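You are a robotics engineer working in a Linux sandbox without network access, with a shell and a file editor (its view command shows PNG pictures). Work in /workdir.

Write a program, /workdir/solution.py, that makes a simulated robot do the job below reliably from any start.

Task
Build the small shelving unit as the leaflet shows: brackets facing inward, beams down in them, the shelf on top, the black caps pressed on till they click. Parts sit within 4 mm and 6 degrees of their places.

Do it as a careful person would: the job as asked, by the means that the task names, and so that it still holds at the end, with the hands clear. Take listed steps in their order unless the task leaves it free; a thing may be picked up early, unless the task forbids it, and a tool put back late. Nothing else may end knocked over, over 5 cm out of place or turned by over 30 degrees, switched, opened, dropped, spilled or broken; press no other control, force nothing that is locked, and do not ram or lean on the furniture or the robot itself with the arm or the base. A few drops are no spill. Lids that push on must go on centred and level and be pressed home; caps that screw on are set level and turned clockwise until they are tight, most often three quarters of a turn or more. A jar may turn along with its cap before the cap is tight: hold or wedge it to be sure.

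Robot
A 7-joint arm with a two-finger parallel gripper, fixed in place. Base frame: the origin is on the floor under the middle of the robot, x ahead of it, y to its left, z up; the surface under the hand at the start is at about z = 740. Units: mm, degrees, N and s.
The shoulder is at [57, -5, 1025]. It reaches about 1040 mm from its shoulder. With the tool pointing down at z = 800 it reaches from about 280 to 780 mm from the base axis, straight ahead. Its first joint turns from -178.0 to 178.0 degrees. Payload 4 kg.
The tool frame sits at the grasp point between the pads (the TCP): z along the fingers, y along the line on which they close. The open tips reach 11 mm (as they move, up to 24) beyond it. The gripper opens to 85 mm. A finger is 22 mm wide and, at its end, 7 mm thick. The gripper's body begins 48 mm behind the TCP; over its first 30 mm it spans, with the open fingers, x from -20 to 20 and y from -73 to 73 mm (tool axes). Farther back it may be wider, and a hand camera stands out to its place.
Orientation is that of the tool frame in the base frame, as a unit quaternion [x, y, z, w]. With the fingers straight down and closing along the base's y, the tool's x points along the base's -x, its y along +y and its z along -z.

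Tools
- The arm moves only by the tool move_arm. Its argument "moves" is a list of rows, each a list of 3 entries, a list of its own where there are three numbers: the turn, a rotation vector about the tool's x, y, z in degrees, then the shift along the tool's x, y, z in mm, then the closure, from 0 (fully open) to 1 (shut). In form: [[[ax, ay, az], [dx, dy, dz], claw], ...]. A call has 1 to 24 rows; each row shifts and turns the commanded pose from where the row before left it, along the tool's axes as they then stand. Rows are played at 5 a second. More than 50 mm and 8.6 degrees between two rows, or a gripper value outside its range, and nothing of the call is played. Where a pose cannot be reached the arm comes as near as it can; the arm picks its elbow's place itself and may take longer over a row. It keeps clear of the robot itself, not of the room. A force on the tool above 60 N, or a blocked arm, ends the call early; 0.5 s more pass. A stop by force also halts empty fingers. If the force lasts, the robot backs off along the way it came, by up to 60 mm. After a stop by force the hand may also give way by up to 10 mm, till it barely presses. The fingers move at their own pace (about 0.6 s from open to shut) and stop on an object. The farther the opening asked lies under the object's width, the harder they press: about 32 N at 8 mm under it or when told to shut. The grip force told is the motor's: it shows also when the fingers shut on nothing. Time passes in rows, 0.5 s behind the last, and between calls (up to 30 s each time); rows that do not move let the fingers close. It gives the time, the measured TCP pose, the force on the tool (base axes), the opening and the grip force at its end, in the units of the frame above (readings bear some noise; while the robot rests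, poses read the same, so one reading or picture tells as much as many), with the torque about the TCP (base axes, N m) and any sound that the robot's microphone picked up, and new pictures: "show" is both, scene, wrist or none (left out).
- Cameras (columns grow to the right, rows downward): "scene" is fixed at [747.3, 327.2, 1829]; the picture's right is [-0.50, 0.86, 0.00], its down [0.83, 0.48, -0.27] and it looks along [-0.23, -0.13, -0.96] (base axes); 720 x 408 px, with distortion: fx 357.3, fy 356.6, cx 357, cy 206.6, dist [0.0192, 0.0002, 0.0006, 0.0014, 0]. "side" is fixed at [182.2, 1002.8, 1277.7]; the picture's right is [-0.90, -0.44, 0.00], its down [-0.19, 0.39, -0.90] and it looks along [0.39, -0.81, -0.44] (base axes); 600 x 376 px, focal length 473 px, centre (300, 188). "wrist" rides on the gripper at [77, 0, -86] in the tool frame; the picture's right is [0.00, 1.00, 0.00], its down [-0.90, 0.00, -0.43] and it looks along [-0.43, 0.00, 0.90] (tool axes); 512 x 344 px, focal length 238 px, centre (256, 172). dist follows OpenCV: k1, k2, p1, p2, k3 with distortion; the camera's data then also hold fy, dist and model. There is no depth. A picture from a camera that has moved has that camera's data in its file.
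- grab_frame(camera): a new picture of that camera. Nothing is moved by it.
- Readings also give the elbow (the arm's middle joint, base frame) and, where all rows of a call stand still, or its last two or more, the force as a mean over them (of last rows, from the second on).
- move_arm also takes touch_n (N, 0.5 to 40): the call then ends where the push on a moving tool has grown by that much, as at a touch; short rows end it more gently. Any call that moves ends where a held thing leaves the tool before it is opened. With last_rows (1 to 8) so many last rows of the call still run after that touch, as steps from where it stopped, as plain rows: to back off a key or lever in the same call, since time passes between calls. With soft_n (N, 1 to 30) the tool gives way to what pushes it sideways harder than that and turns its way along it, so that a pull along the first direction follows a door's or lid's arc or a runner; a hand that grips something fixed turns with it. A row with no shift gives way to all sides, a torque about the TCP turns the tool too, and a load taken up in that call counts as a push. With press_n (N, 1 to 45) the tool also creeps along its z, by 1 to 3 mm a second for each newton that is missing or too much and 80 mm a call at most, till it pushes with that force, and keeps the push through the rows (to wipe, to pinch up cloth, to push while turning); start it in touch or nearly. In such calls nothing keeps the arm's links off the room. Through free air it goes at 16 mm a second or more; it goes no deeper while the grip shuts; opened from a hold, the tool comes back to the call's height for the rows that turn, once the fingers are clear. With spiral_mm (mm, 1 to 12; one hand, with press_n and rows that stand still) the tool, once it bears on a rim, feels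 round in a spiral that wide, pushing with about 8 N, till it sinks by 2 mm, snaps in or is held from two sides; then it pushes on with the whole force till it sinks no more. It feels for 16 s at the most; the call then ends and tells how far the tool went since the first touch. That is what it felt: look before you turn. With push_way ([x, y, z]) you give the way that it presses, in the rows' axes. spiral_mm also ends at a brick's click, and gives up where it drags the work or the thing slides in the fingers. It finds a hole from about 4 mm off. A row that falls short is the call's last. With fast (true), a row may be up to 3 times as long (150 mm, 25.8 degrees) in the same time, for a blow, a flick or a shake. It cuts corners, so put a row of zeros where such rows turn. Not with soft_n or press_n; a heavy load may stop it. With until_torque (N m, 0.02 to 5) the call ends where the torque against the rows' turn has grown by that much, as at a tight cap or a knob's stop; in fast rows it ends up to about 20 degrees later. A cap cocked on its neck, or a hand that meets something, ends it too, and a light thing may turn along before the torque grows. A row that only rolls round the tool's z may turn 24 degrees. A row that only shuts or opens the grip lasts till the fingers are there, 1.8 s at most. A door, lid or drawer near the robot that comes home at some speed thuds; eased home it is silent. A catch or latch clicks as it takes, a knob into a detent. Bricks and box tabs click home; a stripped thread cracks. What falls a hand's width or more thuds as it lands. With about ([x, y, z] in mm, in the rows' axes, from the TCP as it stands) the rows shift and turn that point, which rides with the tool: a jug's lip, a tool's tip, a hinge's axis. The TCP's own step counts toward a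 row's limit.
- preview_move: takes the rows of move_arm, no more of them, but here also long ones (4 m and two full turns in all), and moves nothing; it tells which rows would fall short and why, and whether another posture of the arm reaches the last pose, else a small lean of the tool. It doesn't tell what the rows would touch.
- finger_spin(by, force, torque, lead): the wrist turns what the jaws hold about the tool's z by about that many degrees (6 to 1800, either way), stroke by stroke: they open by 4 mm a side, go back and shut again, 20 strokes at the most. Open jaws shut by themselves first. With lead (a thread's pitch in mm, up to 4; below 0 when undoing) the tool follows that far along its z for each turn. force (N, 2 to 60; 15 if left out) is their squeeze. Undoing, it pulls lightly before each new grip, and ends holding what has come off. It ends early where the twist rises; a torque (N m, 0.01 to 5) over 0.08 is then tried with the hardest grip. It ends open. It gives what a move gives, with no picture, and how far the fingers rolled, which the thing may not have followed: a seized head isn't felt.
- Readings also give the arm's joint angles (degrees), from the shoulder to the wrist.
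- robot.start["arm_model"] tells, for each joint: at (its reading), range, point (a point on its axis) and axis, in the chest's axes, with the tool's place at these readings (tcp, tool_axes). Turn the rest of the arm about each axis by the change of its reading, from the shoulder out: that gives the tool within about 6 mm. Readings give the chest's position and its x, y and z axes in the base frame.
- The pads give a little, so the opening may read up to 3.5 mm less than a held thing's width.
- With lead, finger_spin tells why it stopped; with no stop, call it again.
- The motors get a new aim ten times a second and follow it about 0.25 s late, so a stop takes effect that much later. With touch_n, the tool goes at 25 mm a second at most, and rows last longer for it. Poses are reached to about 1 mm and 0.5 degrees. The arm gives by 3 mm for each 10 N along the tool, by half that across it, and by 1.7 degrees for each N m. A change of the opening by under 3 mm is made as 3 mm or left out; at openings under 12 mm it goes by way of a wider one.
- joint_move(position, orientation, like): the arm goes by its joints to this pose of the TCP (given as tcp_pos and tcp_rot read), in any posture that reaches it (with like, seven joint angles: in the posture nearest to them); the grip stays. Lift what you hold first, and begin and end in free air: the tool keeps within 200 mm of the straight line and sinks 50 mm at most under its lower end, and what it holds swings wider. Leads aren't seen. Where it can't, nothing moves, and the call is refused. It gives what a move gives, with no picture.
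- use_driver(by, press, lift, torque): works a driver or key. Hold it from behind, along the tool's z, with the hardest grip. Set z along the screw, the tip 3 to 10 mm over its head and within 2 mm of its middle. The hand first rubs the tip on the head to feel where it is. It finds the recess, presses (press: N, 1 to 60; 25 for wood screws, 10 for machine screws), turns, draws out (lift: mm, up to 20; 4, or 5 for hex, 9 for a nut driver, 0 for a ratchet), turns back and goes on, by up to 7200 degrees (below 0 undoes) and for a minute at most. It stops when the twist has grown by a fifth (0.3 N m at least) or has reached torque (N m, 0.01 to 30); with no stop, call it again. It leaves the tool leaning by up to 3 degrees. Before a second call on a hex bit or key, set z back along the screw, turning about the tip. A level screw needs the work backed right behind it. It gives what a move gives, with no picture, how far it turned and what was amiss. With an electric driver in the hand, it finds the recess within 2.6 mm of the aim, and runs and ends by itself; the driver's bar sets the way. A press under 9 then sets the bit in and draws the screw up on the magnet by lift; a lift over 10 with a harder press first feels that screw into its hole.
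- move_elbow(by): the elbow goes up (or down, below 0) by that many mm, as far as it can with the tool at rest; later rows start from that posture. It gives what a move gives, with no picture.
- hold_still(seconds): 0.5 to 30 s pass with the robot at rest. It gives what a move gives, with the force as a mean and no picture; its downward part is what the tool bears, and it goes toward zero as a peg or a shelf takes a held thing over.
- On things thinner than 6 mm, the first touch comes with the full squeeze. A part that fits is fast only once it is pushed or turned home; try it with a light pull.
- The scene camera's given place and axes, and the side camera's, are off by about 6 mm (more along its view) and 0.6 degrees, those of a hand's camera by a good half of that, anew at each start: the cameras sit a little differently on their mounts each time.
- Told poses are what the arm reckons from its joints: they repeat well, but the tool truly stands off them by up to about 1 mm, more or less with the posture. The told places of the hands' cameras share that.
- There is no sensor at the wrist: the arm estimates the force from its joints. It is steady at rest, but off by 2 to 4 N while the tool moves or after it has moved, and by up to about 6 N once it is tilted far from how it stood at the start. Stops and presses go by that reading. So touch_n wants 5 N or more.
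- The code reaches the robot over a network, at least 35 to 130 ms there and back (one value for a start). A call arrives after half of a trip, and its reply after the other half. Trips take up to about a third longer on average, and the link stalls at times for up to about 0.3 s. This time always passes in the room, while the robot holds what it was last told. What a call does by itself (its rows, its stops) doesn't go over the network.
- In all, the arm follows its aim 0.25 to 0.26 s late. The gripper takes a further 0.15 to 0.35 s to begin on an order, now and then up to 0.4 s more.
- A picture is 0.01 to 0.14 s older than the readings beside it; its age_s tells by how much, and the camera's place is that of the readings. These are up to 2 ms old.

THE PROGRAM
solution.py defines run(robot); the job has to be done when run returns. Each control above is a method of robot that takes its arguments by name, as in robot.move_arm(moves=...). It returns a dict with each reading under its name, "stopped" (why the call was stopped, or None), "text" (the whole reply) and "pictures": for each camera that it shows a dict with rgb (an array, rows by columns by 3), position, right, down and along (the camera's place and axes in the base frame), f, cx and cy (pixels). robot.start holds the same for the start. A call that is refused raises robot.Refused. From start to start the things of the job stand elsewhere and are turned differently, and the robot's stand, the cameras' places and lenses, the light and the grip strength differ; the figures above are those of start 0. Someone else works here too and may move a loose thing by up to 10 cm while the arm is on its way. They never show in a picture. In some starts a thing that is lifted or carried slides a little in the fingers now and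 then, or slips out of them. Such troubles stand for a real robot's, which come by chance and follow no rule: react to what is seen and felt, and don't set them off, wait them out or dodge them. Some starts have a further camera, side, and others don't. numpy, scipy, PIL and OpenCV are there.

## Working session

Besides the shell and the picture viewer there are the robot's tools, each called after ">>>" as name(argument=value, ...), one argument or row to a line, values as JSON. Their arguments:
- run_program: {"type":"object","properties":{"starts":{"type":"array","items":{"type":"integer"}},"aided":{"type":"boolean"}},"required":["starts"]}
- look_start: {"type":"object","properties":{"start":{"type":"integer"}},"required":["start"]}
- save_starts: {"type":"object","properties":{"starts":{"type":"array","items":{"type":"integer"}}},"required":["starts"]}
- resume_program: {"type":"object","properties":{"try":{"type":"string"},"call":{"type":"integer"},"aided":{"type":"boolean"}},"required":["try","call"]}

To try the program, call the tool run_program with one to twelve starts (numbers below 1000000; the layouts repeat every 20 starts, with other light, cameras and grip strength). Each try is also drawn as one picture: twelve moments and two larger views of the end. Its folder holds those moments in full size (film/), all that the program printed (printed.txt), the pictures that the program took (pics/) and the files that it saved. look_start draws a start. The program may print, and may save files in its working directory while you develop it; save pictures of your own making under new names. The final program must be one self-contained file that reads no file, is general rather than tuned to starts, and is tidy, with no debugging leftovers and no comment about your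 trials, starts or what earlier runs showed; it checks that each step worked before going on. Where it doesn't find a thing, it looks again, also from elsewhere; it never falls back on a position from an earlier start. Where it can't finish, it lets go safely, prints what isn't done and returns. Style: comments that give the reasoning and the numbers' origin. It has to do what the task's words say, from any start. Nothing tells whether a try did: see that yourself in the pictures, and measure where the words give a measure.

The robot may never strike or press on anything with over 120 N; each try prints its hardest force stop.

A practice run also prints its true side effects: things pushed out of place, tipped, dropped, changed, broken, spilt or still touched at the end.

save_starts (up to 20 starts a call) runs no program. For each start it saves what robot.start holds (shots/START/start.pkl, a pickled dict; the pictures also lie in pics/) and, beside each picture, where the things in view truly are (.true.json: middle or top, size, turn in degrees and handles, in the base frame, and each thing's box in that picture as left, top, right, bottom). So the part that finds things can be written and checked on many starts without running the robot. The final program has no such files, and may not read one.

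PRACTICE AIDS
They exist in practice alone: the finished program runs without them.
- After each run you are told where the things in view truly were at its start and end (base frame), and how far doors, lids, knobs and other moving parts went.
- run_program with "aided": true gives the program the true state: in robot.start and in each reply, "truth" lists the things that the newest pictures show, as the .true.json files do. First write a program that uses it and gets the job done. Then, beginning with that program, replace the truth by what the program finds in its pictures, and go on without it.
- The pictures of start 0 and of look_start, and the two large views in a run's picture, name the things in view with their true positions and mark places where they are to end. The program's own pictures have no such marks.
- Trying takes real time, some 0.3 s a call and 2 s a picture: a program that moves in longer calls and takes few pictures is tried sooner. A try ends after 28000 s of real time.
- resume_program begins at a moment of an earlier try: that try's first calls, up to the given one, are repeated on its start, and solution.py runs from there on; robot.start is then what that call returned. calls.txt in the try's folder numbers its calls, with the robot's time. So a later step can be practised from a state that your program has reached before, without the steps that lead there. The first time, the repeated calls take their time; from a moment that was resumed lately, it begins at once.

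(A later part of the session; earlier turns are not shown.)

View /workdir/v/leaf.png

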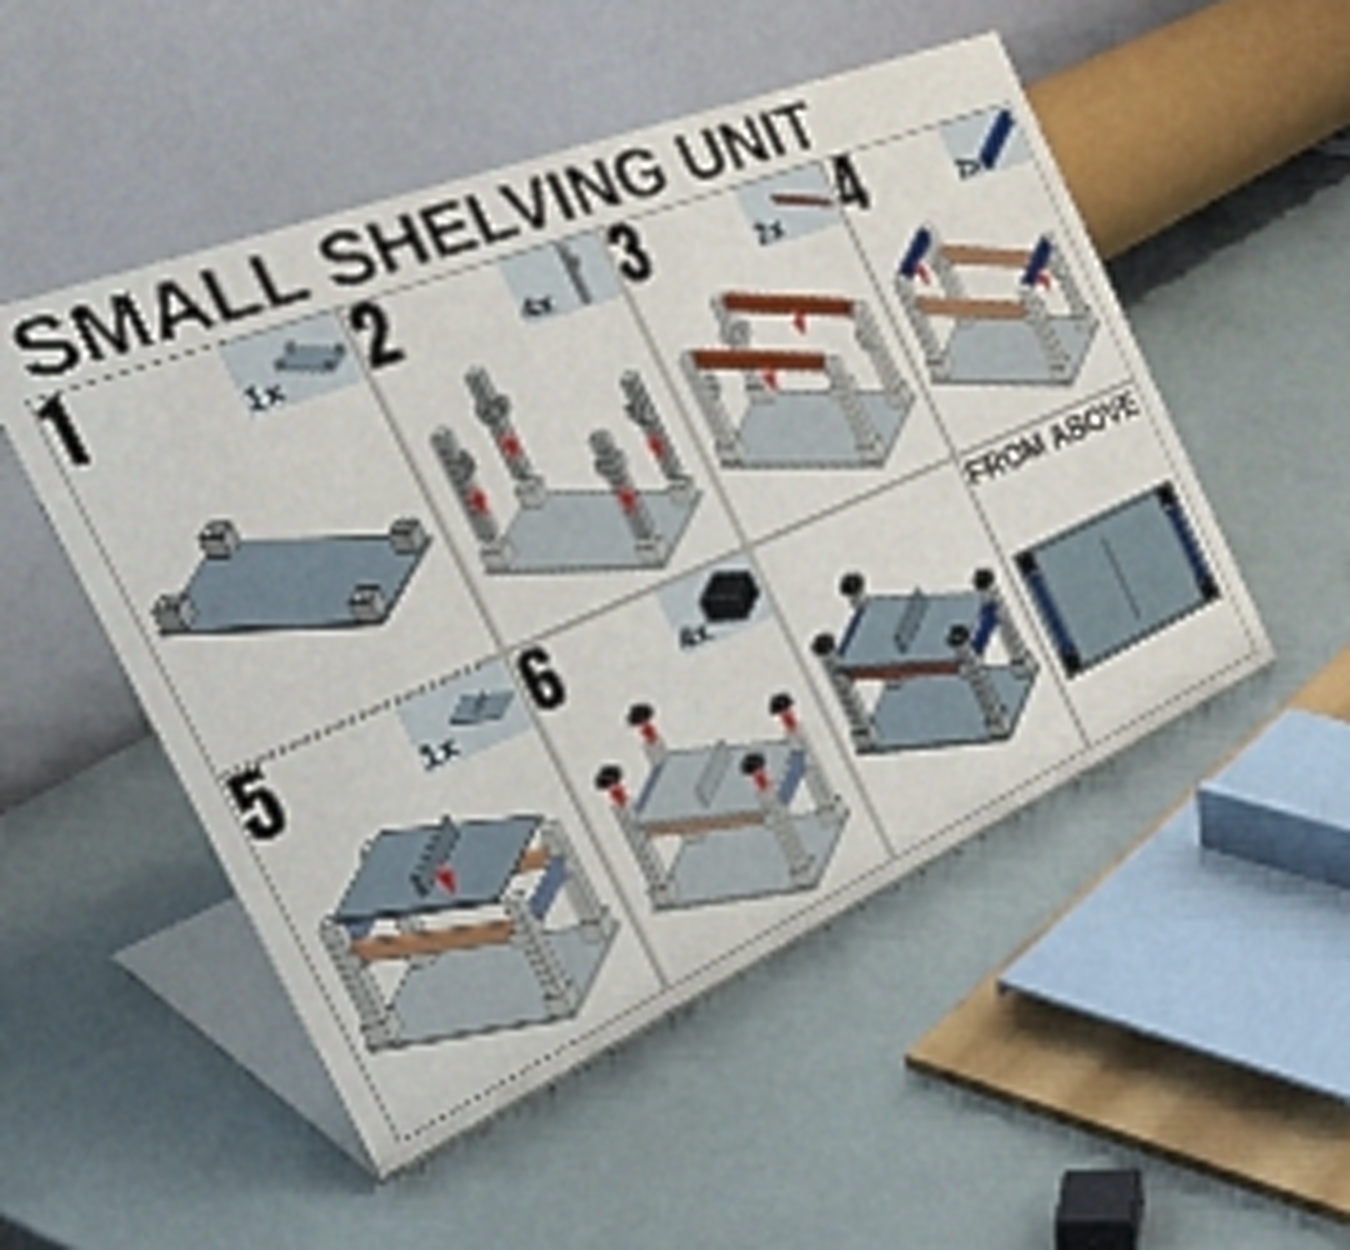

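View /workdir/v/sc0.png

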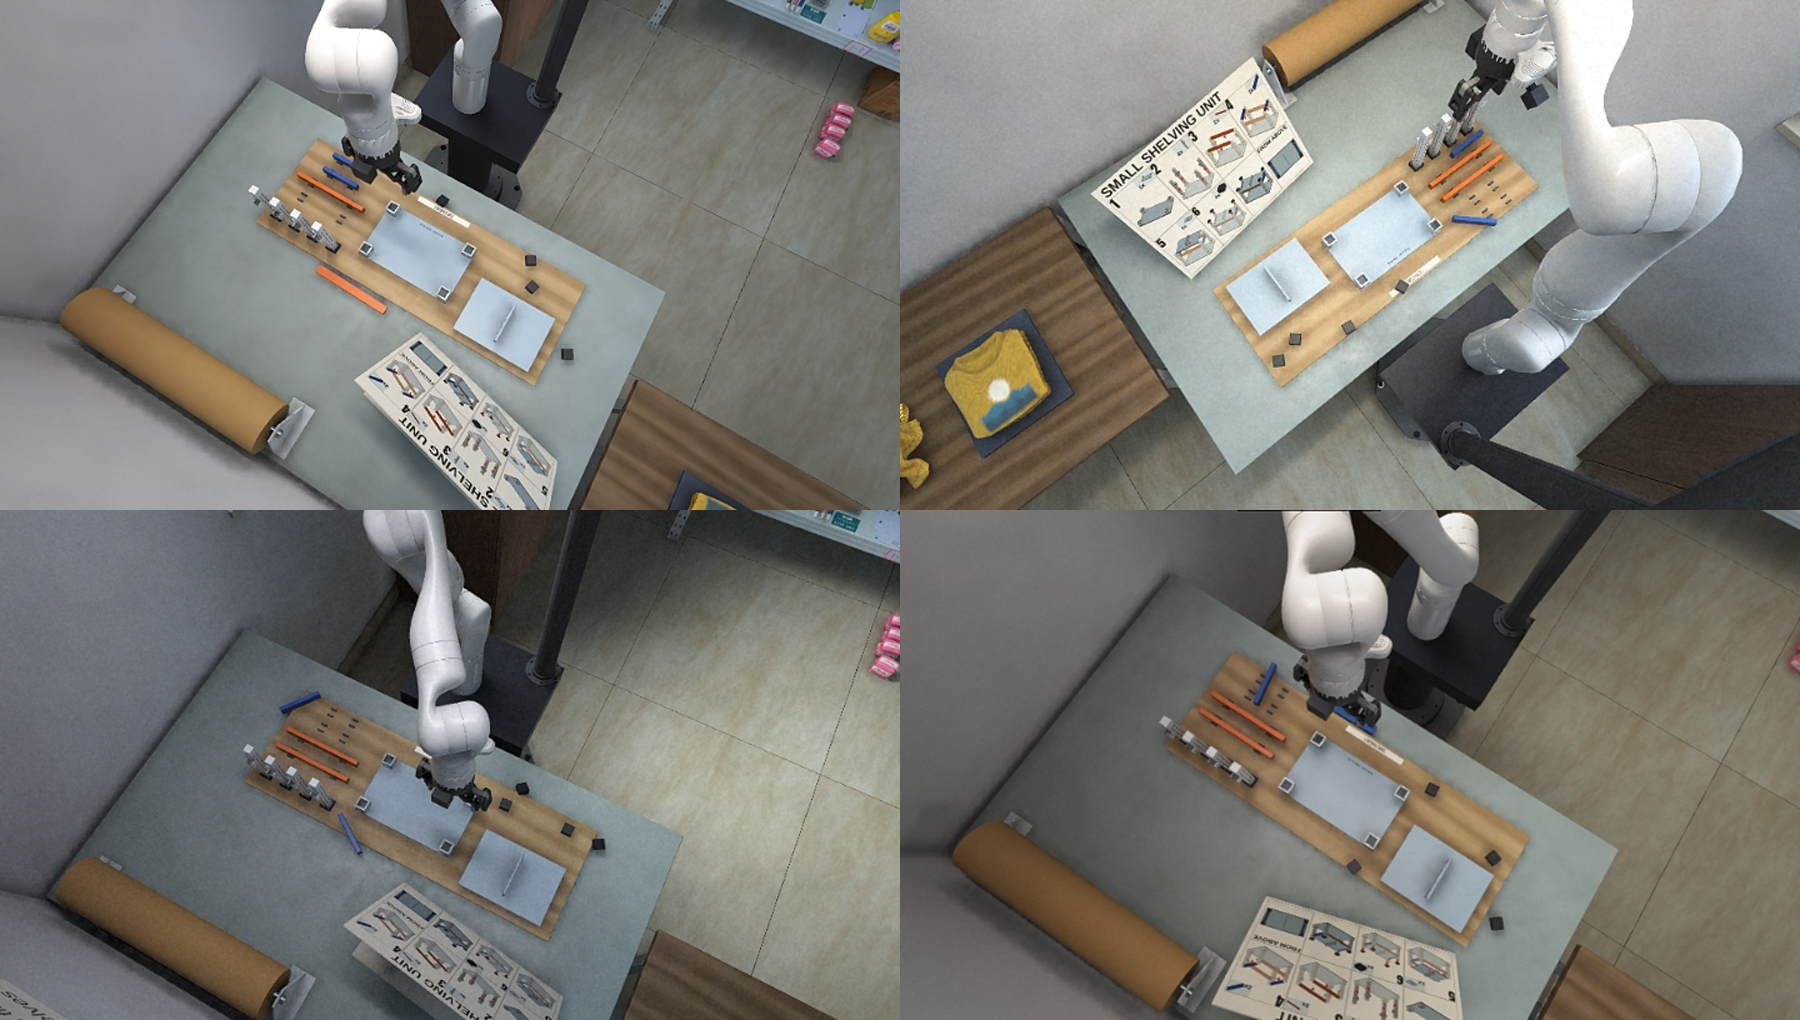

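```bash
cd /workdir; python3 -c "
import json,pickle
for i in range(20):
    s=pickle.load(open(f'shots/{i}/start.pkl','rb'))
    T={}
    for c in ['scene','wrist','side']:
        try: t=json.load(open(f'shots/{i}/pics/000_{c}.true.json'))
        except: continue
        for x in t['things']: T[(x['name'],tuple(x['centre']))]=x
    b=[x for x in T.values() if x['name']=='shelving base'][0]['centre']
    print('---',i,'base',b,[ (c,[int(v) for v in p['position']],int(p['f']),p['rgb'].shape[:2]) for c,p in s['pictures'].items()])
    o=[]
    for x in T.values():
        if x['name'] in('shelving base','shelving kit board'): continue
        c=x['centre']
        if x['name']=='shelving post':
            if x['tilt']==0 and x['yaw']==-90 and abs(c[0]-b[0]-101)<2: continue
        o.append('%s(%d,%d,%d y%d t%d)'%(x['name'].replace('shelving ','').replace('post ','')[:5],c[0]-b[0],c[1]-b[1],c[2],x['yaw'],x['tilt']))
    print('   ',' '.join(o))
"
```

```text
--- 0 base [513.0, 110.0, 766.0] [('scene', [747, 327, 1829], 357, (408, 720)), ('wrist', [412, 45, 1154], 238, (344, 512)), ('side', [182, 1002, 1277], 473, (376, 600))]
    long (163,-92,746 y-91 t90) long (-22,-275,760 y-90 t0) short(-68,-275,760 y-90 t0) short(-114,-275,760 y-90 t0) steel(50,270,776 y-90 t0) cap(35,434,748 y-152 t0) cap(-64,287,757 y165 t0) cap(-150,-17,753 y-97 t30) cap(-122,253,757 y32 t0)
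--- 1 base [413.0, 10.0, 766.0] [('scene', [191, 301, 1784], 356, (408, 720)), ('wrist', [350, -186, 1186], 238, (344, 512)), ('side', [-207, 1095, 1231], 516, (376, 600))]
    long (25,-275,760 y-90 t0) long (-22,-275,760 y-90 t0) short(-109,-201,760 y-133 t0) short(59,-327,760 y92 t0) steel(50,270,776 y-90 t0) cap(-90,369,757 y61 t0) cap(-74,312,757 y-131 t0) cap(-127,200,757 y-8 t0) cap(-128,43,757 y-158 t0)
--- 2 base [413.0, 60.0, 766.0] [('scene', [758, 333, 2155], 497, (408, 720)), ('wrist', [352, 164, 1113], 238, (344, 512)), ('side', [-259, 1148, 1399], 516, (376, 600))]
    long (25,-275,760 y-90 t0) long (-22,-275,760 y-90 t0) short(-99,-388,760 y144 t0) short(134,-104,760 y-123 t0) steel(50,270,776 y-90 t0) cap(-111,413,753 y30 t19) cap(-108,336,757 y179 t0) cap(-96,183,757 y96 t0) cap(-152,201,753 y45 t19) leafl(295,255,873 y-98 t0)
--- 3 base [513.0, 60.0, 766.0] [('scene', [632, 137, 1838], 389, (408, 720)), ('wrist', [360, -3, 1156], 238, (344, 512)), ('side', [-147, 729, 1123], 516, (376, 600))]
    long (25,-275,760 y-90 t0) long (-22,-275,760 y-90 t0) short(-107,-288,760 y-169 t0) short(-155,-69,746 y91 t90) steel(50,270,776 y-90 t0) cap(61,429,748 y-51 t0) cap(-53,352,757 y71 t0) cap(-109,163,757 y95 t0) cap(128,109,757 y70 t0)
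--- 4 base [563.0, 110.0, 766.0] [('scene', [278, 211, 1879], 453, (408, 720)), ('wrist', [416, -226, 1083], 238, (344, 512)), ('side', [213, 1067, 1076], 516, (376, 600))]
    long (25,-275,760 y-90 t0) long (-86,-341,760 y-152 t0) short(-82,-186,760 y70 t0) short(-158,-139,746 y-89 t90) steel(50,270,776 y-90 t0) cap(-116,413,753 y-169 t26) cap(-119,292,757 y-22 t0) cap(-85,244,757 y-98 t0) cap(136,39,757 y-95 t0)
--- 5 base [563.0, 10.0, 766.0] [('scene', [615, 62, 1923], 356, (408, 720)), ('wrist', [380, -52, 1144], 238, (344, 512)), ('side', [218, 939, 1302], 470, (376, 600))]
    long (25,-275,760 y-90 t0) long (-22,-275,760 y-90 t0) short(-68,-275,760 y-90 t0) short(124,-148,760 y178 t0) steel(50,270,776 y-90 t0) cap(-115,386,757 y42 t0) cap(-18,412,753 y124 t19) cap(-96,180,757 y0 t0) cap(119,-27,757 y16 t0)
--- 6 base [413.0, -40.0, 766.0] [('scene', [310, -26, 1876], 436, (408, 720)), ('wrist', [410, 10, 1082], 238, (344, 512)), ('side', [95, 794, 1305], 410, (376, 600))]
    long (25,-275,760 y-90 t0) long (-22,-275,760 y-90 t0) short(-68,-275,760 y-90 t0) short(-149,-145,758 y-54 t13) steel(50,270,776 y-90 t0) cap(-18,433,748 y-21 t0) cap(-70,399,757 y-81 t0) cap(-145,123,756 y51 t29) cap(-131,-57,757 y-4 t0) leafl(337,326,873 y-76 t0)
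--- 7 base [563.0, 160.0, 766.0] [('scene', [303, 393, 1800], 342, (408, 720)), ('wrist', [376, -73, 1128], 238, (344, 512)), ('side', [-358, 1000, 1299], 516, (376, 600))]
    long (-135,-88,760 y86 t0) long (-66,-386,760 y10 t0) short(-31,-199,760 y-168 t0) short(-2,-279,760 y16 t0) steel(50,270,776 y-90 t0) cap(-39,438,748 y-17 t180) cap(-103,374,757 y74 t0) cap(-150,197,754 y-109 t43) cap(-133,281,757 y-54 t0)
--- 8 base [613.0, 60.0, 766.0] [('scene', [335, 247, 1864], 402, (408, 720)), ('wrist', [371, -199, 1125], 238, (344, 512)), ('side', [417, 1052, 1123], 516, (376, 600))]
    long (25,-275,760 y-90 t0) long (-22,-275,760 y-90 t0) short(-68,-275,760 y-90 t0) short(-143,-262,760 y-14 t10) steel(50,270,776 y-90 t0) cap(-27,410,754 y-119 t23) cap(-99,311,757 y-58 t0) cap(-148,219,754 y51 t23) cap(-111,157,757 y-178 t0)
--- 9 base [463.0, 110.0, 766.0] [('scene', [158, 300, 1773], 451, (408, 720)), ('wrist', [333, -85, 1172], 238, (344, 512)), ('side', [-167, 755, 1171], 516, (376, 600))]
    long (25,-275,760 y-90 t0) long (-154,-195,746 y91 t90) short(125,-107,760 y-105 t0) short(-137,-362,760 y127 t0) steel(50,270,776 y-90 t0) cap(13,435,748 y4 t0) cap(-117,246,757 y135 t0) cap(-76,190,757 y13 t0) cap(115,129,757 y-96 t0)
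--- 10 base [563.0, 60.0, 766.0] [('scene', [-30, -75, 2171], 549, (408, 720)), ('wrist', [382, 14, 1170], 238, (344, 512)), ('side', [238, 958, 1246], 473, (376, 600))]
    long (64,-329,760 y-91 t0) long (151,-388,746 y-90 t90) short(-135,-189,760 y-170 t0) short(-146,-137,759 y178 t9) steel(50,270,776 y-90 t0) cap(8,412,753 y-162 t30) cap(-111,337,757 y-72 t0) cap(-176,100,748 y97 t180) cap(-68,195,757 y-43 t0)Traceback (most recent call last):
  File "<string>", line 10, in <module>
    b=[x for x in T.values() if x['name']=='shelving base'][0]['centre']
      ~~~~~~~~~~~~~~~~~~~~~~~~~~~~~~~~~~~~~~~~~~~~~~~~~~~~~^^^
IndexError: list index out of range
```

>>> look_start(
  start=12,
)

```text
t: 0.0
tcp_pos: [373.2, 268.6, 1000.2]
tcp_rot: [0.0, 1.0, 0.0, 0.0]
wrist_force: [0.0, 0.0, 0.0]
moment: [0.0, 0.0, 0.0]
gripper_width: 85.3
grip_force: 0.1
joint angles: [30.6, 17.4, -13.0, 95.0, 4.1, 68.1, 135.4]
elbow: [169.9, 58.9, 1427.1]
chest position: [-0.2, -0.2, 1024.8]
chest axes: [[1.0, 0.0004, 0.0], [-0.0004, 1.0, 0.0], [0.0, 0.0, 1.0]]
pictures: runs/002_start12/pics/000_scene.png, runs/002_start12/pics/000_wrist.png, runs/002_start12/pics/000_side.png
```

```bash
cd /workdir; python3 -c "
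import json,pickle
for i in range(11,20):
    s=pickle.load(open(f'shots/{i}/start.pkl','rb'))
    T={}
    for c in ['scene','wrist','side']:
        try: t=json.load(open(f'shots/{i}/pics/000_{c}.true.json'))
        except: continue
        for x in t['things']: T[(x['name'],tuple(x['centre']))]=x
    p=[x['centre'] for x in T.values() if x['name']=='shelving post']
    b=[p[0][0]-101,p[0][1]+195]
    print('---',i,'base',b,[ (c,[int(v) for v in p['position']],int(p['f'])) for c,p in s['pictures'].items()], s['joint angles'])
    o=[]
    for x in T.values():
        c=x['centre']
        if x['name']=='shelving post':
            if x['tilt']==0 and x['yaw']==-90 and abs(c[0]-b[0]-101)<2: continue
        o.append('%s(%d,%d,%d y%d t%d)'%(x['name'].replace('shelving ','').replace('post ','')[:5],c[0]-b[0],c[1]-b[1],c[2],x['yaw'],x['tilt']))
    print('   ',' '.join(o))
"; python3 -c "
import cv2,numpy as np
ims=[cv2.imread(f'/workdir/shots/{i}/pics/000_scene.png') for i in range(4,20)]
ims=[cv2.resize(i,(500,283),interpolation=cv2.INTER_AREA) for i in ims]
cv2.imwrite('/workdir/v/all.png',np.vstack([np.hstack(ims[k:k+4]) for k in range(0,16,4)]))"
```

```text
--- 11 base [613.0, 160.0] [('scene', [358, 189, 1815], 482), ('wrist', [424, -211, 1084], 238), ('side', [81, 907, 1210], 434)] [-3.1, 29.2, 36.8, 81.6, -17.5, 75.1, -139.0]
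    long (25,-275,760 y-90 t0) long (52,-291,760 y-91 t0) short(-45,-201,760 y-150 t0) short(-104,-369,760 y-17 t0) steel(50,270,776 y-90 t0) cap(-103,436,748 y91 t180) cap(-85,346,757 y126 t0) cap(-137,77,757 y-84 t0) cap(-173,27,748 y164 t180)
--- 12 base [613.0, 60.0] [('scene', [382, 230, 1853], 389), ('wrist', [295, 268, 1086], 238), ('side', [300, 1678, 1487], 516)] [30.6, 17.4, -13.0, 95.0, 4.1, 68.1, 135.4]
    long (25,-275,760 y-90 t0) long (-22,-275,760 y-90 t0) short(-68,-275,760 y-90 t0) short(-152,-300,758 y-122 t13) steel(-22,254,773 y0 t5) cap(-7,415,753 y64 t18) cap(-105,359,757 y-49 t0) cap(-122,-17,757 y-113 t0) cap(-113,99,757 y124 t0) base(0,0,766 y-90 t0) kit b(0,0,751 y-90 t0)
--- 13 base [513.0, 60.0] [('scene', [517, 553, 2102], 483), ('wrist', [424, -45, 1163], 238), ('side', [67, 1208, 1341], 516)] [15.6, 19.2, 31.5, 79.7, -9.9, 83.8, -164.5]
    long (25,-275,760 y-90 t0) long (-22,-275,760 y-90 t0) short(-68,-275,760 y-90 t0) short(-117,-173,760 y33 t0) steel(50,270,776 y-90 t0) cap(-87,259,757 y-177 t0) cap(-42,410,753 y174 t31) cap(-118,109,757 y43 t0) cap(-130,339,757 y-66 t0) base(0,0,766 y-90 t0) kit b(0,0,751 y-90 t0)
--- 14 base [613.0, 160.0] [('scene', [212, 285, 2210], 549), ('wrist', [303, 259, 1183], 238), ('side', [216, 1078, 1126], 516)] [27.4, 14.4, -15.4, 81.0, 3.8, 85.1, 137.3]
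    long (48,-307,760 y-87 t0) long (-22,-275,760 y-90 t0) short(-87,-191,760 y90 t0) short(-111,-366,760 y73 t0) steel(50,270,776 y-90 t0) cap(-64,334,757 y88 t0) cap(46,435,748 y-20 t0) cap(-96,214,757 y21 t0) cap(-149,204,754 y-39 t22) base(0,0,766 y-90 t0) kit b(0,0,751 y-90 t0)
--- 15 base [563.0, 10.0] [('scene', [143, -71, 1794], 424), ('wrist', [228, -343, 1134], 238), ('side', [350, 896, 1147], 452)] [-54.6, 16.0, 0.0, 87.1, 0.0, 76.9, -125.3]
    long (25,-275,760 y-90 t0) long (-22,-275,760 y-90 t0) short(-83,-379,760 y89 t0) short(-122,-222,760 y-8 t0) steel(50,270,776 y-90 t0) cap(-112,397,757 y140 t0) cap(-111,295,757 y-137 t0) cap(-128,29,757 y-101 t0) cap(114,32,757 y101 t0)
--- 16 base [563.0, 10.0] [('scene', [380, 150, 1834], 444), ('wrist', [374, -301, 1149], 238), ('side', [174, 826, 1148], 498)] [-23.2, 26.3, 24.6, 70.9, -10.7, 85.0, -133.5]
    long (25,-275,760 y-90 t0) long (-22,-275,760 y-90 t0) short(148,-111,759 y-133 t12) short(-126,-225,760 y-162 t0) steel(50,270,776 y-90 t0) cap(11,406,755 y33 t27) cap(-94,286,757 y91 t0) cap(-146,56,755 y-38 t27) cap(112,116,757 y-116 t0)
--- 17 base [563.0, 59.0] [('scene', [622, 207, 1859], 383), ('wrist', [423, -213, 1142], 238), ('side', [132, 903, 1139], 509)] [-5.6, 26.6, 34.2, 73.6, -14.7, 84.1, -141.7]
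    long (25,-274,760 y-90 t0) long (-22,-274,760 y-90 t0) short(-68,-274,760 y-90 t0) short(-93,-386,760 y-1 t0) steel(50,271,776 y-90 t0) cap(-50,380,757 y28 t0) cap(-115,362,757 y65 t0) cap(-126,255,757 y39 t0) cap(129,22,757 y-12 t0) base(0,1,766 y-90 t0) kit b(0,1,751 y-90 t0)
--- 18 base [613.0, 109.0] [('scene', [198, 348, 1836], 393), ('wrist', [405, -247, 1117], 238), ('side', [182, 1003, 1274], 456)] [-9.2, 27.7, 35.1, 77.0, -15.7, 80.1, -136.1]
    long (25,-274,760 y-90 t0) long (-22,-274,760 y-90 t0) short(-101,-369,760 y141 t0) short(-149,-64,759 y28 t9) steel(50,271,776 y-90 t0) cap(-25,435,748 y-114 t0) cap(-104,429,748 y-10 t0) cap(-68,239,757 y92 t0) cap(-151,252,753 y-88 t26)
--- 19 base [513.0, -40.0] [('scene', [348, -99, 1909], 412), ('wrist', [398, 262, 1145], 238), ('side', [179, 836, 1278], 418)] [21.6, 26.5, -17.7, 71.0, 7.9, 83.7, 141.6]
    long (25,-275,760 y-90 t0) long (-22,-275,760 y-90 t0) short(-92,-382,760 y-22 t0) short(-150,-235,758 y-120 t14) steel(50,270,776 y-90 t0) cap(-83,433,748 y71 t0) cap(-82,335,757 y-81 t0) cap(-127,220,757 y-177 t0) cap(-131,-7,757 y-56 t0) base(0,0,766 y-90 t0) kit b(0,0,751 y-90 t0) leafl(344,321,873 y-75 t0)
```

View /workdir/v/all.png

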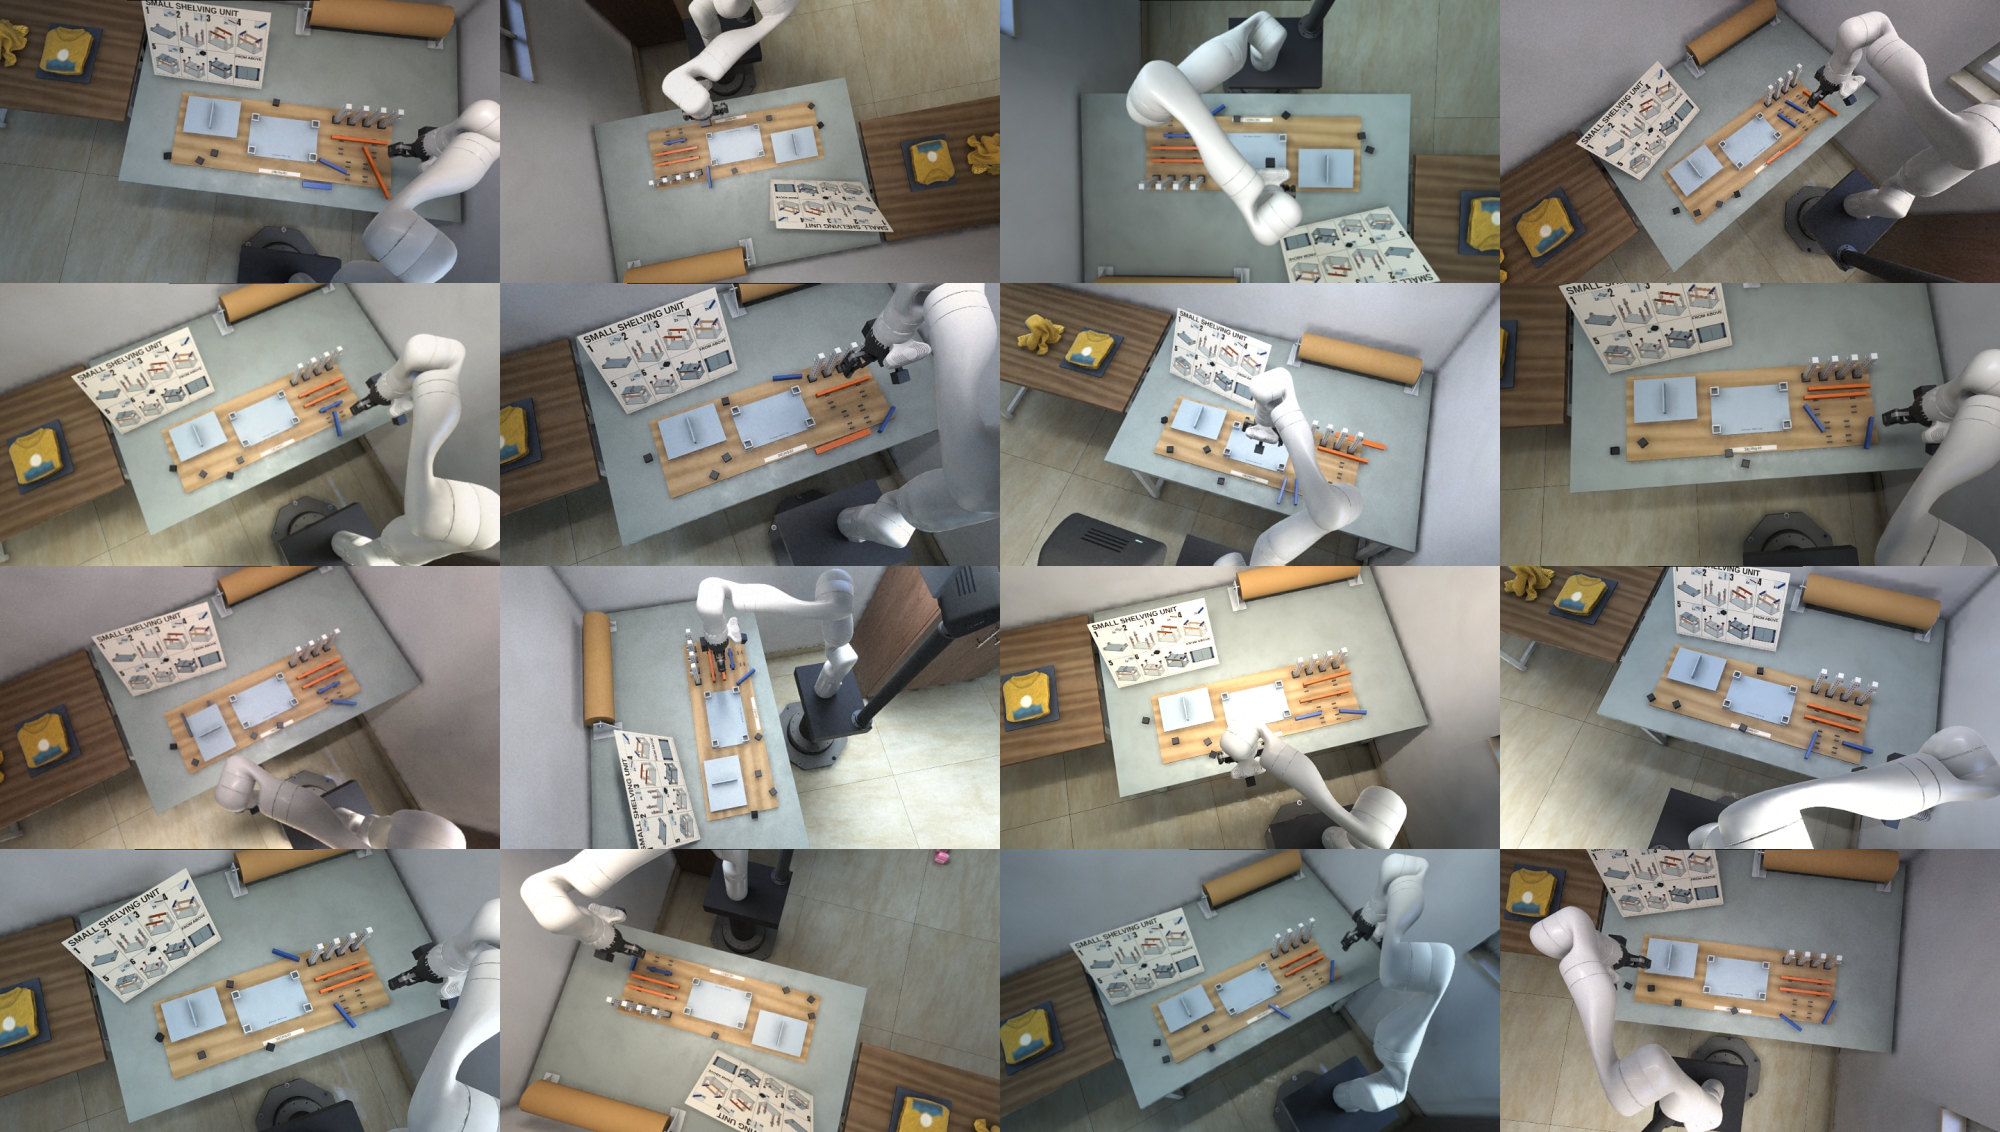

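View /workdir/runs/002_start12/pics/000_side.png

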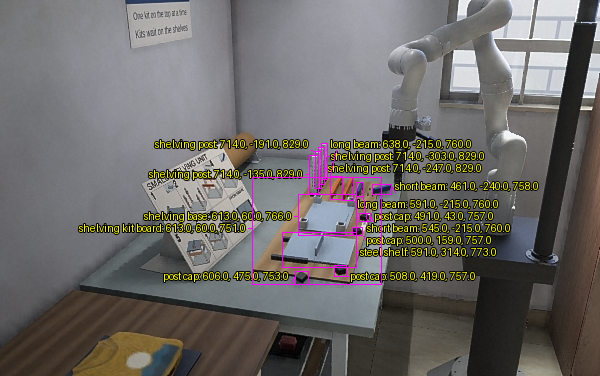

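```bash
mkdir -p /workdir/dev; cd /workdir; cat > dev/lib0.py <<'EOF'
import numpy as np, pickle, math
from scipy.spatial.transform import Rotation as Rot
def Rz(d): return Rot.from_euler('z',d,degrees=True).as_matrix()
def Ry(d): return Rot.from_euler('y',d,degrees=True).as_matrix()
def Rx(d): return Rot.from_euler('x',d,degrees=True).as_matrix()
DOWN=np.diag([-1.,1,-1])
class Arm:
    def __init__(s,robot):
        s.r=robot; s.last=robot.start; s.claw=0.; s.sync(); s.shots=[]
    def meas(s):
        return np.array(s.last['tcp_pos']),Rot.from_quat(s.last['tcp_rot']).as_matrix()
    def sync(s): s.p,s.R=s.meas()
    def go(s,p=None,R=None,claw=None,step=45,ang=8,still=0,**kw):
        p=s.p if p is None else np.array(p,float); R=s.R if R is None else R
        if claw is not None: s.claw=claw
        rv=Rot.from_matrix(s.R.T@R).as_rotvec(degrees=True)
        n=max(1,math.ceil(np.linalg.norm(p-s.p)/step),math.ceil(np.linalg.norm(rv)/ang))
        rows=[];Rc=s.R
        for i in range(n):
            rows.append([list(rv/n),list(Rc.T@(p-s.p)/n),s.claw]); Rc=Rc@Rot.from_rotvec(rv/n,degrees=True).as_matrix()
        rows+=[[[0,0,0],[0,0,0],s.claw]]*still
        for i in range(0,len(rows),24):
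            s.last=s.r.move_arm(moves=rows[i:i+24],**kw)
            if s.last['stopped']: break
        s.p,s.R=p,R
        pm,Rm=s.meas()
        print('go',np.round(p,1),'err',np.round(pm-p,1),np.round(Rot.from_matrix(Rm@R.T).as_rotvec(degrees=True),2),'t',s.last['t'],'F',s.last['wrist_force'],'w',s.last['gripper_width'],s.last['grip_force'],'q',s.last['joint angles'],s.last['stopped'] or '')
        if s.last['stopped']: print(s.last['text']); s.sync()
        return s.last
    def snap(s,cam='wrist'):
        r=s.r.grab_frame(camera=cam); s.shots.append(dict(r,last={k:v for k,v in s.last.items() if k!='pictures'})); return r
    def save(s): pickle.dump(s.shots,open('shots.pkl','wb'))
def truth(r,name): return [t for t in (r['truth'] if isinstance(r['truth'],list) else r['truth']['things']) if t['name']==name]
EOF
cat dev/lib0.py > solution.py; cat >> solution.py <<'EOF'
def run(robot):
    a=Arm(robot)
    print(type(robot.start['truth']), robot.start['truth'] if len(str(robot.start['truth']))<300 else str(robot.start['truth'])[:300])
    B=np.array([513,110,0.])
    r=a.snap(); print(r.keys()); print(r['text'])
    a.go(B+[0,0,960],DOWN); a.snap()
    a.go(B+[0,0,850],DOWN); a.snap()
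    a.go(B+[-20,-111,810],DOWN); a.snap()
    a.go(B+[0,-111,960],DOWN)
    a.go(B+[101,-250,950],DOWN); a.snap()
    a.go(B+[40,-222,890],DOWN@Ry(-25)); a.snap()
    a.go(B+[40,-222,850],DOWN@Ry(-45)); a.snap()
    a.go(B+[0,-222,980],DOWN)
    a.go(B+[101,-140,980],Rz(-90)@DOWN)
    a.go(B+[101,-140,880],Rz(-90)@DOWN@Ry(-35)); a.snap()
    a.go(B+[50,-160,880],Rz(-45)@DOWN@Ry(-35)); a.snap()
    a.go(B+[0,-160,980],DOWN)
    a.go(B+[-22,-275,820],DOWN); a.snap()
    a.go(B+[-22,-275,900],DOWN)
    a.go(B+[50,270,900],DOWN); a.snap()
    a.go(B+[-64,287,800],DOWN); a.snap()
    a.go(B+[-80,270,800],DOWN@Ry(-40)); a.snap()
    a.go(B+[50,100,850],DOWN)
    a.go(B+[50,130,800],Rz(90)@DOWN@Ry(-40)); a.snap()
    a.go(B+[50,100,950],DOWN)
    a.save()
EOF
```

```text
(no output)
```

>>> run_program(
  starts=[0],
  aided=true,
)

```text
start 0: the program ran to its end; ended at 44 s after 34 calls; force stops 0; side effects: none; picture: runs/003_start0/film.png
truly, at the start (base frame, mm): shelving post middle [614.0, -85.0, 829.0], turned -90.0 degrees; shelving post middle [614.0, -141.0, 829.0], turned -90.0 degrees; shelving post middle [614.0, -197.0, 829.0], turned -90.0 degrees; shelving post middle [614.0, -253.0, 829.0], turned -90.0 degrees; long beam middle [676.0, 18.0, 746.0], turned -91.0 degrees; long beam middle [491.0, -165.0, 760.0], turned -90.0 degrees; short beam middle [445.0, -165.0, 760.0], turned -90.0 degrees; short beam middle [399.0, -165.0, 760.0], turned -90.0 degrees; steel shelf middle [563.0, 380.0, 776.0], turned -90.0 degrees; post cap middle [548.0, 544.0, 748.0], turned -152.0 degrees; post cap middle [449.0, 397.0, 757.0], turned 165.0 degrees; post cap middle [363.0, 93.0, 753.0], turned -97.0 degrees; post cap middle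 [391.0, 363.0, 757.0], turned 32.0 degrees; shelving base middle [513.0, 110.0, 766.0], turned -90.0 degrees; shelving kit board middle [513.0, 110.0, 751.0], turned -90.0 degrees
truly, at the end (base frame, mm): shelving post middle [614.0, -85.0, 829.0], turned -90.0 degrees; shelving post middle [614.0, -141.0, 829.0], turned -90.0 degrees; shelving post middle [614.0, -197.0, 829.0], turned -90.0 degrees; shelving post middle [614.0, -253.0, 829.0], turned -90.0 degrees; long beam middle [676.0, 18.0, 746.0], turned -91.0 degrees; long beam middle [491.0, -165.0, 760.0], turned -90.0 degrees; short beam middle [445.0, -165.0, 760.0], turned -90.0 degrees; short beam middle [399.0, -165.0, 760.0], turned -90.0 degrees; steel shelf middle [563.0, 380.0, 776.0], turned -90.0 degrees; post cap middle [548.0, 544.0, 748.0], turned -152.0 degrees; post cap middle [449.0, 397.0, 757.0], turned 165.0 degrees; post cap middle [363.0, 93.0, 753.0], turned -97.0 degrees; post cap middle [391.0, 363.0, 757.0], turned 32.0 degrees; shelving base middle [513.0, 110.0, 766.0], turned -90.0 degrees; shelving kit board middle [513.0, 110.0, 751.0], turned -90.0 degrees; shelving leaflet middle [818.0, 402.0, 873.0], turned -102.0 degrees
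1, 141.4] 
go [513.  -1. 960.] err [-0.3 -0.2  0.9] [ 0.   -0.11  0.  ] t 5.4 F [0.4, 0.3, -0.3] w 85.3 0.0 q [-34.9, 35.2, -56.5, 91.0, 30.6, 70.5, 152.7] 
go [ 614. -140.  950.] err [-0.3  0.4  0.3] [0. 0. 0.] t 7.7 F [-0.9, 0.0, 0.2] w 85.3 0.0 q [-36.7, 49.0, -51.2, 65.3, 36.5, 81.1, 170.9] 
go [ 553. -112.  890.] err [-0.3  0.2  0.3] [0.22 0.04 0.05] t 10.0 F [0.4, -2.0, -0.1] w 85.3 0.1 q [-59.5, 41.9, -64.8, 113.2, 66.6, 35.7, 137.2] 
go [ 553. -112.  850.] err [ 0.3 -0.8 -0.5] [ 0.11 -0.03  0.04] t 12.3 F [-0.2, -0.6, 0.1] w 85.3 0.1 q [-65.5, 57.0, -65.9, 133.3, 140.5, 41.6, 78.2] 
go [ 513. -112.  980.] err [-1.2 -0.2 -0.5] [ 0.   -0.23 -0.11] t 15.5 F [-0.6, -0.2, -0.1] w 85.3 0.1 q [-52.6, 42.7, -71.5, 86.4, 40.8, 80.0, 158.7] 
go [614. -30. 980.] err [-0.3 -0.6 -1.1] [ 0.08  0.24 -0.16] t 18.4 F [-0.2, -1.0, -0.3] w 85.3 0.1 q [-24.0, 43.4, -44.3, 65.9, 28.8, 81.5, 73.8] 
go [614. -30. 880.] err [-0.6 -0.6 -0.4] [ 0.03  0.   -0.26] t 20.2 F [1.0, 0.2, 1.4] w 85.3 0.0 q [1.6, 50.8, -25.5, 75.1, 52.9, 80.3, 48.3] 
go [563. -50. 880.] err [-0.8  0.2  0.1] [-0.04 -0.4   0.03] t 22.0 F [-0.3, -1.4, 0.5] w 85.3 0.0 q [-11.2, 33.5, -31.5, 115.5, 79.5, 46.9, 57.2] 
go [513. -50. 980.] err [-0.5 -0.9 -0.6] [0.34 0.11 0.11] t 24.5 F [1.4, 0.3, 0.5] w 85.3 0.1 q [-47.8, 46.8, -79.9, 88.0, 45.9, 83.9, 146.3] 
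go [ 491. -165.  820.] err [-0.5 -0.1 -1. ] [0. 0. 0.] t 26.5 F [0.1, 0.4, -0.1] w 85.3 0.0 q [-59.1, 60.1, -70.5, 100.0, 61.6, 68.3, 150.0] 
go [ 491. -165.  900.] err [-0.2 -1.3  0. ] [-0.11 -0.11  0.  ] t 27.6 F [1.4, -1.0, 0.4] w 85.3 0.0 q [-60.9, 53.4, -76.0, 94.8, 53.5, 75.9, 155.4] 
go [563. 380. 900.] err [-0.4 -1.7  1. ] [0. 0. 0.] t 31.5 F [-0.6, 1.6, -0.6] w 85.3 0.1 q [16.9, 62.8, -62.2, 52.7, 52.0, 87.0, 118.2] 
go [449. 397. 800.] err [-0.1 -2.4  0.6] [-0.23 -0.11  0.  ] t 32.9 F [-0.2, -0.8, 1.1] w 85.3 0.1 q [17.3, 63.0, -59.6, 80.2, 55.9, 68.6, 96.6] 
go [433. 380. 800.] err [-0.6 -1.5  0.3] [-0.04 -0.13  0.11] t 34.7 F [-2.4, 0.1, 0.5] w 85.3 0.0 q [47.0, 48.2, -26.9, 112.1, 93.0, 54.1, 36.6] 
go [563. 210. 850.] err [-0.2 -0.5  0.3] [ 0.11  0.11 -0.11] t 37.7 F [1.0, -1.3, 0.3] w 85.3 0.0 q [-8.5, 61.8, -68.5, 80.0, 57.4, 76.3, 117.9] 
go [563. 240. 800.] err [-0.7 -8.2 12.9] [ -7.91   8.29 -22.54] t 40.7 F [-1.1, -0.1, 1.3] w 85.3 0.1 q [-27.7, 96.3, -105.3, 99.0, 89.8, 75.1, 175.2] 
go [563. 210. 950.] err [12.4 10.9 15.2] [ -8.21   8.09 -22.77] t 43.9 F [1.1, 0.4, 0.5] w 85.3 0.1 q [3.4, 63.1, -75.9, 48.8, 57.3, 108.6, 105.6]
```

```bash
cd /workdir/runs/003_start0; ls . pics film; head -20 printed.txt | cut -c1-400; head -c 1500 calls.txt; python3 -c "
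import cv2,glob,numpy as np
f=sorted(glob.glob('pics/*wrist.png')); print(f)
ims=[cv2.imread(x) for x in f]
while len(ims)%4: ims.append(ims[0]*0)
cv2.imwrite('/workdir/v/a.png',np.vstack([np.hstack(ims[k:k+4]) for k in range(0,len(ims),4)]))"
```

```text
.:
calls.txt
film
film.png
pics
printed.txt
shots.pkl
solution.py

film:
00_0s.png
01_5s.png
02_5s.png
03_12s.png
04_18s.png
05_24s.png
06_24s.png
07_31s.png
08_38s.png
09_44s.png
10_44s.png
11_44s.png

pics:
000_scene.json
000_scene.png
000_side.json
000_side.png
000_wrist.json
000_wrist.png
001_wrist.json
001_wrist.png
003_wrist.json
003_wrist.png
005_wrist.json
005_wrist.png
007_wrist.json
007_wrist.png
011_wrist.json
011_wrist.png
013_wrist.json
013_wrist.png
016_wrist.json
016_wrist.png
021_wrist.json
021_wrist.png
023_wrist.json
023_wrist.png
027_wrist.json
027_wrist.png
031_wrist.json
031_wrist.png
033_wrist.json
033_wrist.png
035_wrist.json
035_wrist.png
039_wrist.json
039_wrist.png
<class 'list'> [{'name': 'shelving post', 'centre': [614.0, -85.0, 829.0], 'size': [29.0, 29.0, 160.0], 'yaw': -90.0, 'tilt': 0, 'foot_top_z': [749.0, 909.0]}, {'name': 'shelving post', 'centre': [614.0, -141.0, 829.0], 'size': [29.0, 29.0, 160.0], 'yaw': -90.0, 'tilt': 0, 'foot_top_z': [749.0, 909.0]}, {'name': '
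dict_keys(['stopped', 'text', 'taken', 'truth', 'pictures'])
taken
go [513. 110. 960.] err [ 0.5  0.1 -0.4] [-0.11  0.23  0.  ] t 1.2 F [0.6, 0.1, 0.8] w 85.3 0.1 q [-18.9, 36.5, -54.6, 88.1, 30.7, 71.6, 139.7] 
go [513. 110. 850.] err [-0.4  0.2 -0.1] [0. 0. 0.] t 2.6 F [0.1, -0.1, 1.5] w 85.3 0.0 q [-15.8, 44.1, -48.3, 97.6, 38.6, 56.4, 133.1] 
go [493.  -1. 810.] err [-0.2 -0.1 -0.1] [0.23 0.   0.  ] t 3.9 F [0.5, 1.2, 1.1] w 85.3 0.0 q [-30.2, 45.1, -46.5, 106.3, 43.3, 48.1, 141.4] 
go [513.  -1. 960.] err [-0.3 -0.2  0.9] [ 0.   -0.11  0.  ] t 5.4 F [0.4, 0.3, -0.3] w 85.3 0.0 q [-34.9, 35.2, -56.5, 91.0, 30.6, 70.5, 152.7] 
go [ 614. -140.  950.] err [-0.3  0.4  0.3] [0. 0. 0.] t 7.7 F [-0.9, 0.0, 0.2] w 85.3 0.0 q [-36.7, 49.0, -51.2, 65.3, 36.5, 81.1, 170.9] 
go [ 553. -112.  890.] err [-0.3  0.2  0.3] [0.22 0.04 0.05] t 10.0 F [0.4, -2.0, -0.1] w 85.3 0.1 q [-59.5, 41.9, -64.8, 113.2, 66.6, 35.7, 137.2] 
go [ 553. -112.  850.] err [ 0.3 -0.8 -0.5] [ 0.11 -0.03  0.04] t 12.3 F [-0.2, -0.6, 0.1] w 85.3 0.1 q [-65.5, 57.0, -65.9, 133.3, 140.5, 41.6, 78.2] 
go [ 513. -112.  980.] err [-1.2 -0.2 -0.5] [ 0.   -0.23 -0.11] t 15.5 F [-0.6, -0.2, -0.1] w 85.3 0.1 q [-52.6, 42.7, -71.5, 86.4, 40.8, 80.0, 158.7] 
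go [614. -30. 980.] err [-0.3 -0.6 -1.1] [ 0.08  0.24 -0.16] t 18.4 F [-0.2, -1.0, -0.3] w 85.3 0.1 q [-24.0, 43.4, -44.3, 65.9, 28.8, 81.5, 73.8] 
go [614. -30. 880.] err [-0.6 -0.6 -0.4] [ 0.03  0.   -0.26] t 20.2 F [1.0, 0.2, 1.4] w 85.3 0.0 q [1.6, 50.8, -25.5, 75.1, 52.9, 80.3, 48.3] 
go [563. -50. 880.] err [-0.8  0.2  0.1] [-0.04 -0.4   0.03] t 22.0 F [-0.3, -1.4, 0.5] w 85.3 0.0 q [-11.2, 33.5, -31.5, 115.5, 79.5, 46.9, 57.2] 
go [513. -50. 980.] err [-0.5 -0.9 -0.6] [0.34 0.11 0.11] t 24.5 F [1.4, 0.3, 0.5] w 85.3 0.1 q [-47.8, 46.8, -79.9, 88.0, 45.9, 83.9, 146.3] 
go [ 491. -165.  820.] err [-0.5 -0.1 -1. ] [0. 0. 0.] t 26.5 F [0.1, 0.4, -0.1] w 85.3 0.0 q [-59.1, 60.1, -70.5, 100.0, 61.6, 68.3, 150.0] 
go [ 491. -165.  900.] err [-0.2 -1.3  0. ] [-0.11 -0.11  0.  ] t 27.6 F [1.4, -1.0, 0.4] w 85.3 0.0 q [-60.9, 53.4, -76.0, 94.8, 53.5, 75.9, 155.4] 
go [563. 380. 900.] err [-0.4 -1.7  1. ] [0. 0. 0.] t 31.5 F [-0.6, 1.6, -0.6] w 85.3 0.1 q [16.9, 62.8, -62.2, 52.7, 52.0, 87.0, 118.2] 
go [449. 397. 800.] err [-0.1 -2.4  0.6] [-0.23 -0.11  0.  ] t 32.9 F [-0.2, -0.8, 1.1] w 85.3 0.1 q [17.3, 63.0, -59.6, 80.2, 55.9, 68.6, 96.6] 
go [433. 380. 800.] err [-0.6 -1.5  0.3] [-0.04 -0.13  0.11] t 34.7 F [-2.4, 0.1, 0.5] w 85.3 0.0 q [47.0, 48.2, -26.9, 112.1, 93.0, 54.1, 36.6] 
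1 0.1 s grab_frame
2 1.2 s move_arm
3 1.3 s grab_frame
4 2.6 s move_arm
5 2.7 s grab_frame
6 3.9 s move_arm
7 4.0 s grab_frame
8 5.4 s move_arm
9 7.7 s move_arm
10 7.8 s grab_frame
11 10.0 s move_arm
12 10.1 s grab_frame
13 12.3 s move_arm
14 12.4 s grab_frame
15 15.5 s move_arm
16 18.4 s move_arm
17 20.2 s move_arm
18 20.2 s grab_frame
19 22.0 s move_arm
20 22.1 s grab_frame
21 24.5 s move_arm
22 26.5 s move_arm
23 26.6 s grab_frame
24 27.6 s move_arm
25 31.5 s move_arm
26 31.6 s grab_frame
27 32.9 s move_arm
28 33.0 s grab_frame
29 34.7 s move_arm
30 34.8 s grab_frame
31 37.7 s move_arm
32 40.7 s move_arm
33 40.8 s grab_frame
34 43.9 s move_arm
['pics/000_wrist.png', 'pics/001_wrist.png', 'pics/003_wrist.png', 'pics/005_wrist.png', 'pics/007_wrist.png', 'pics/011_wrist.png', 'pics/013_wrist.png', 'pics/016_wrist.png', 'pics/021_wrist.png', 'pics/023_wrist.png', 'pics/027_wrist.png', 'pics/031_wrist.png', 'pics/033_wrist.png', 'pics/035_wrist.png', 'pics/039_wrist.png']
```

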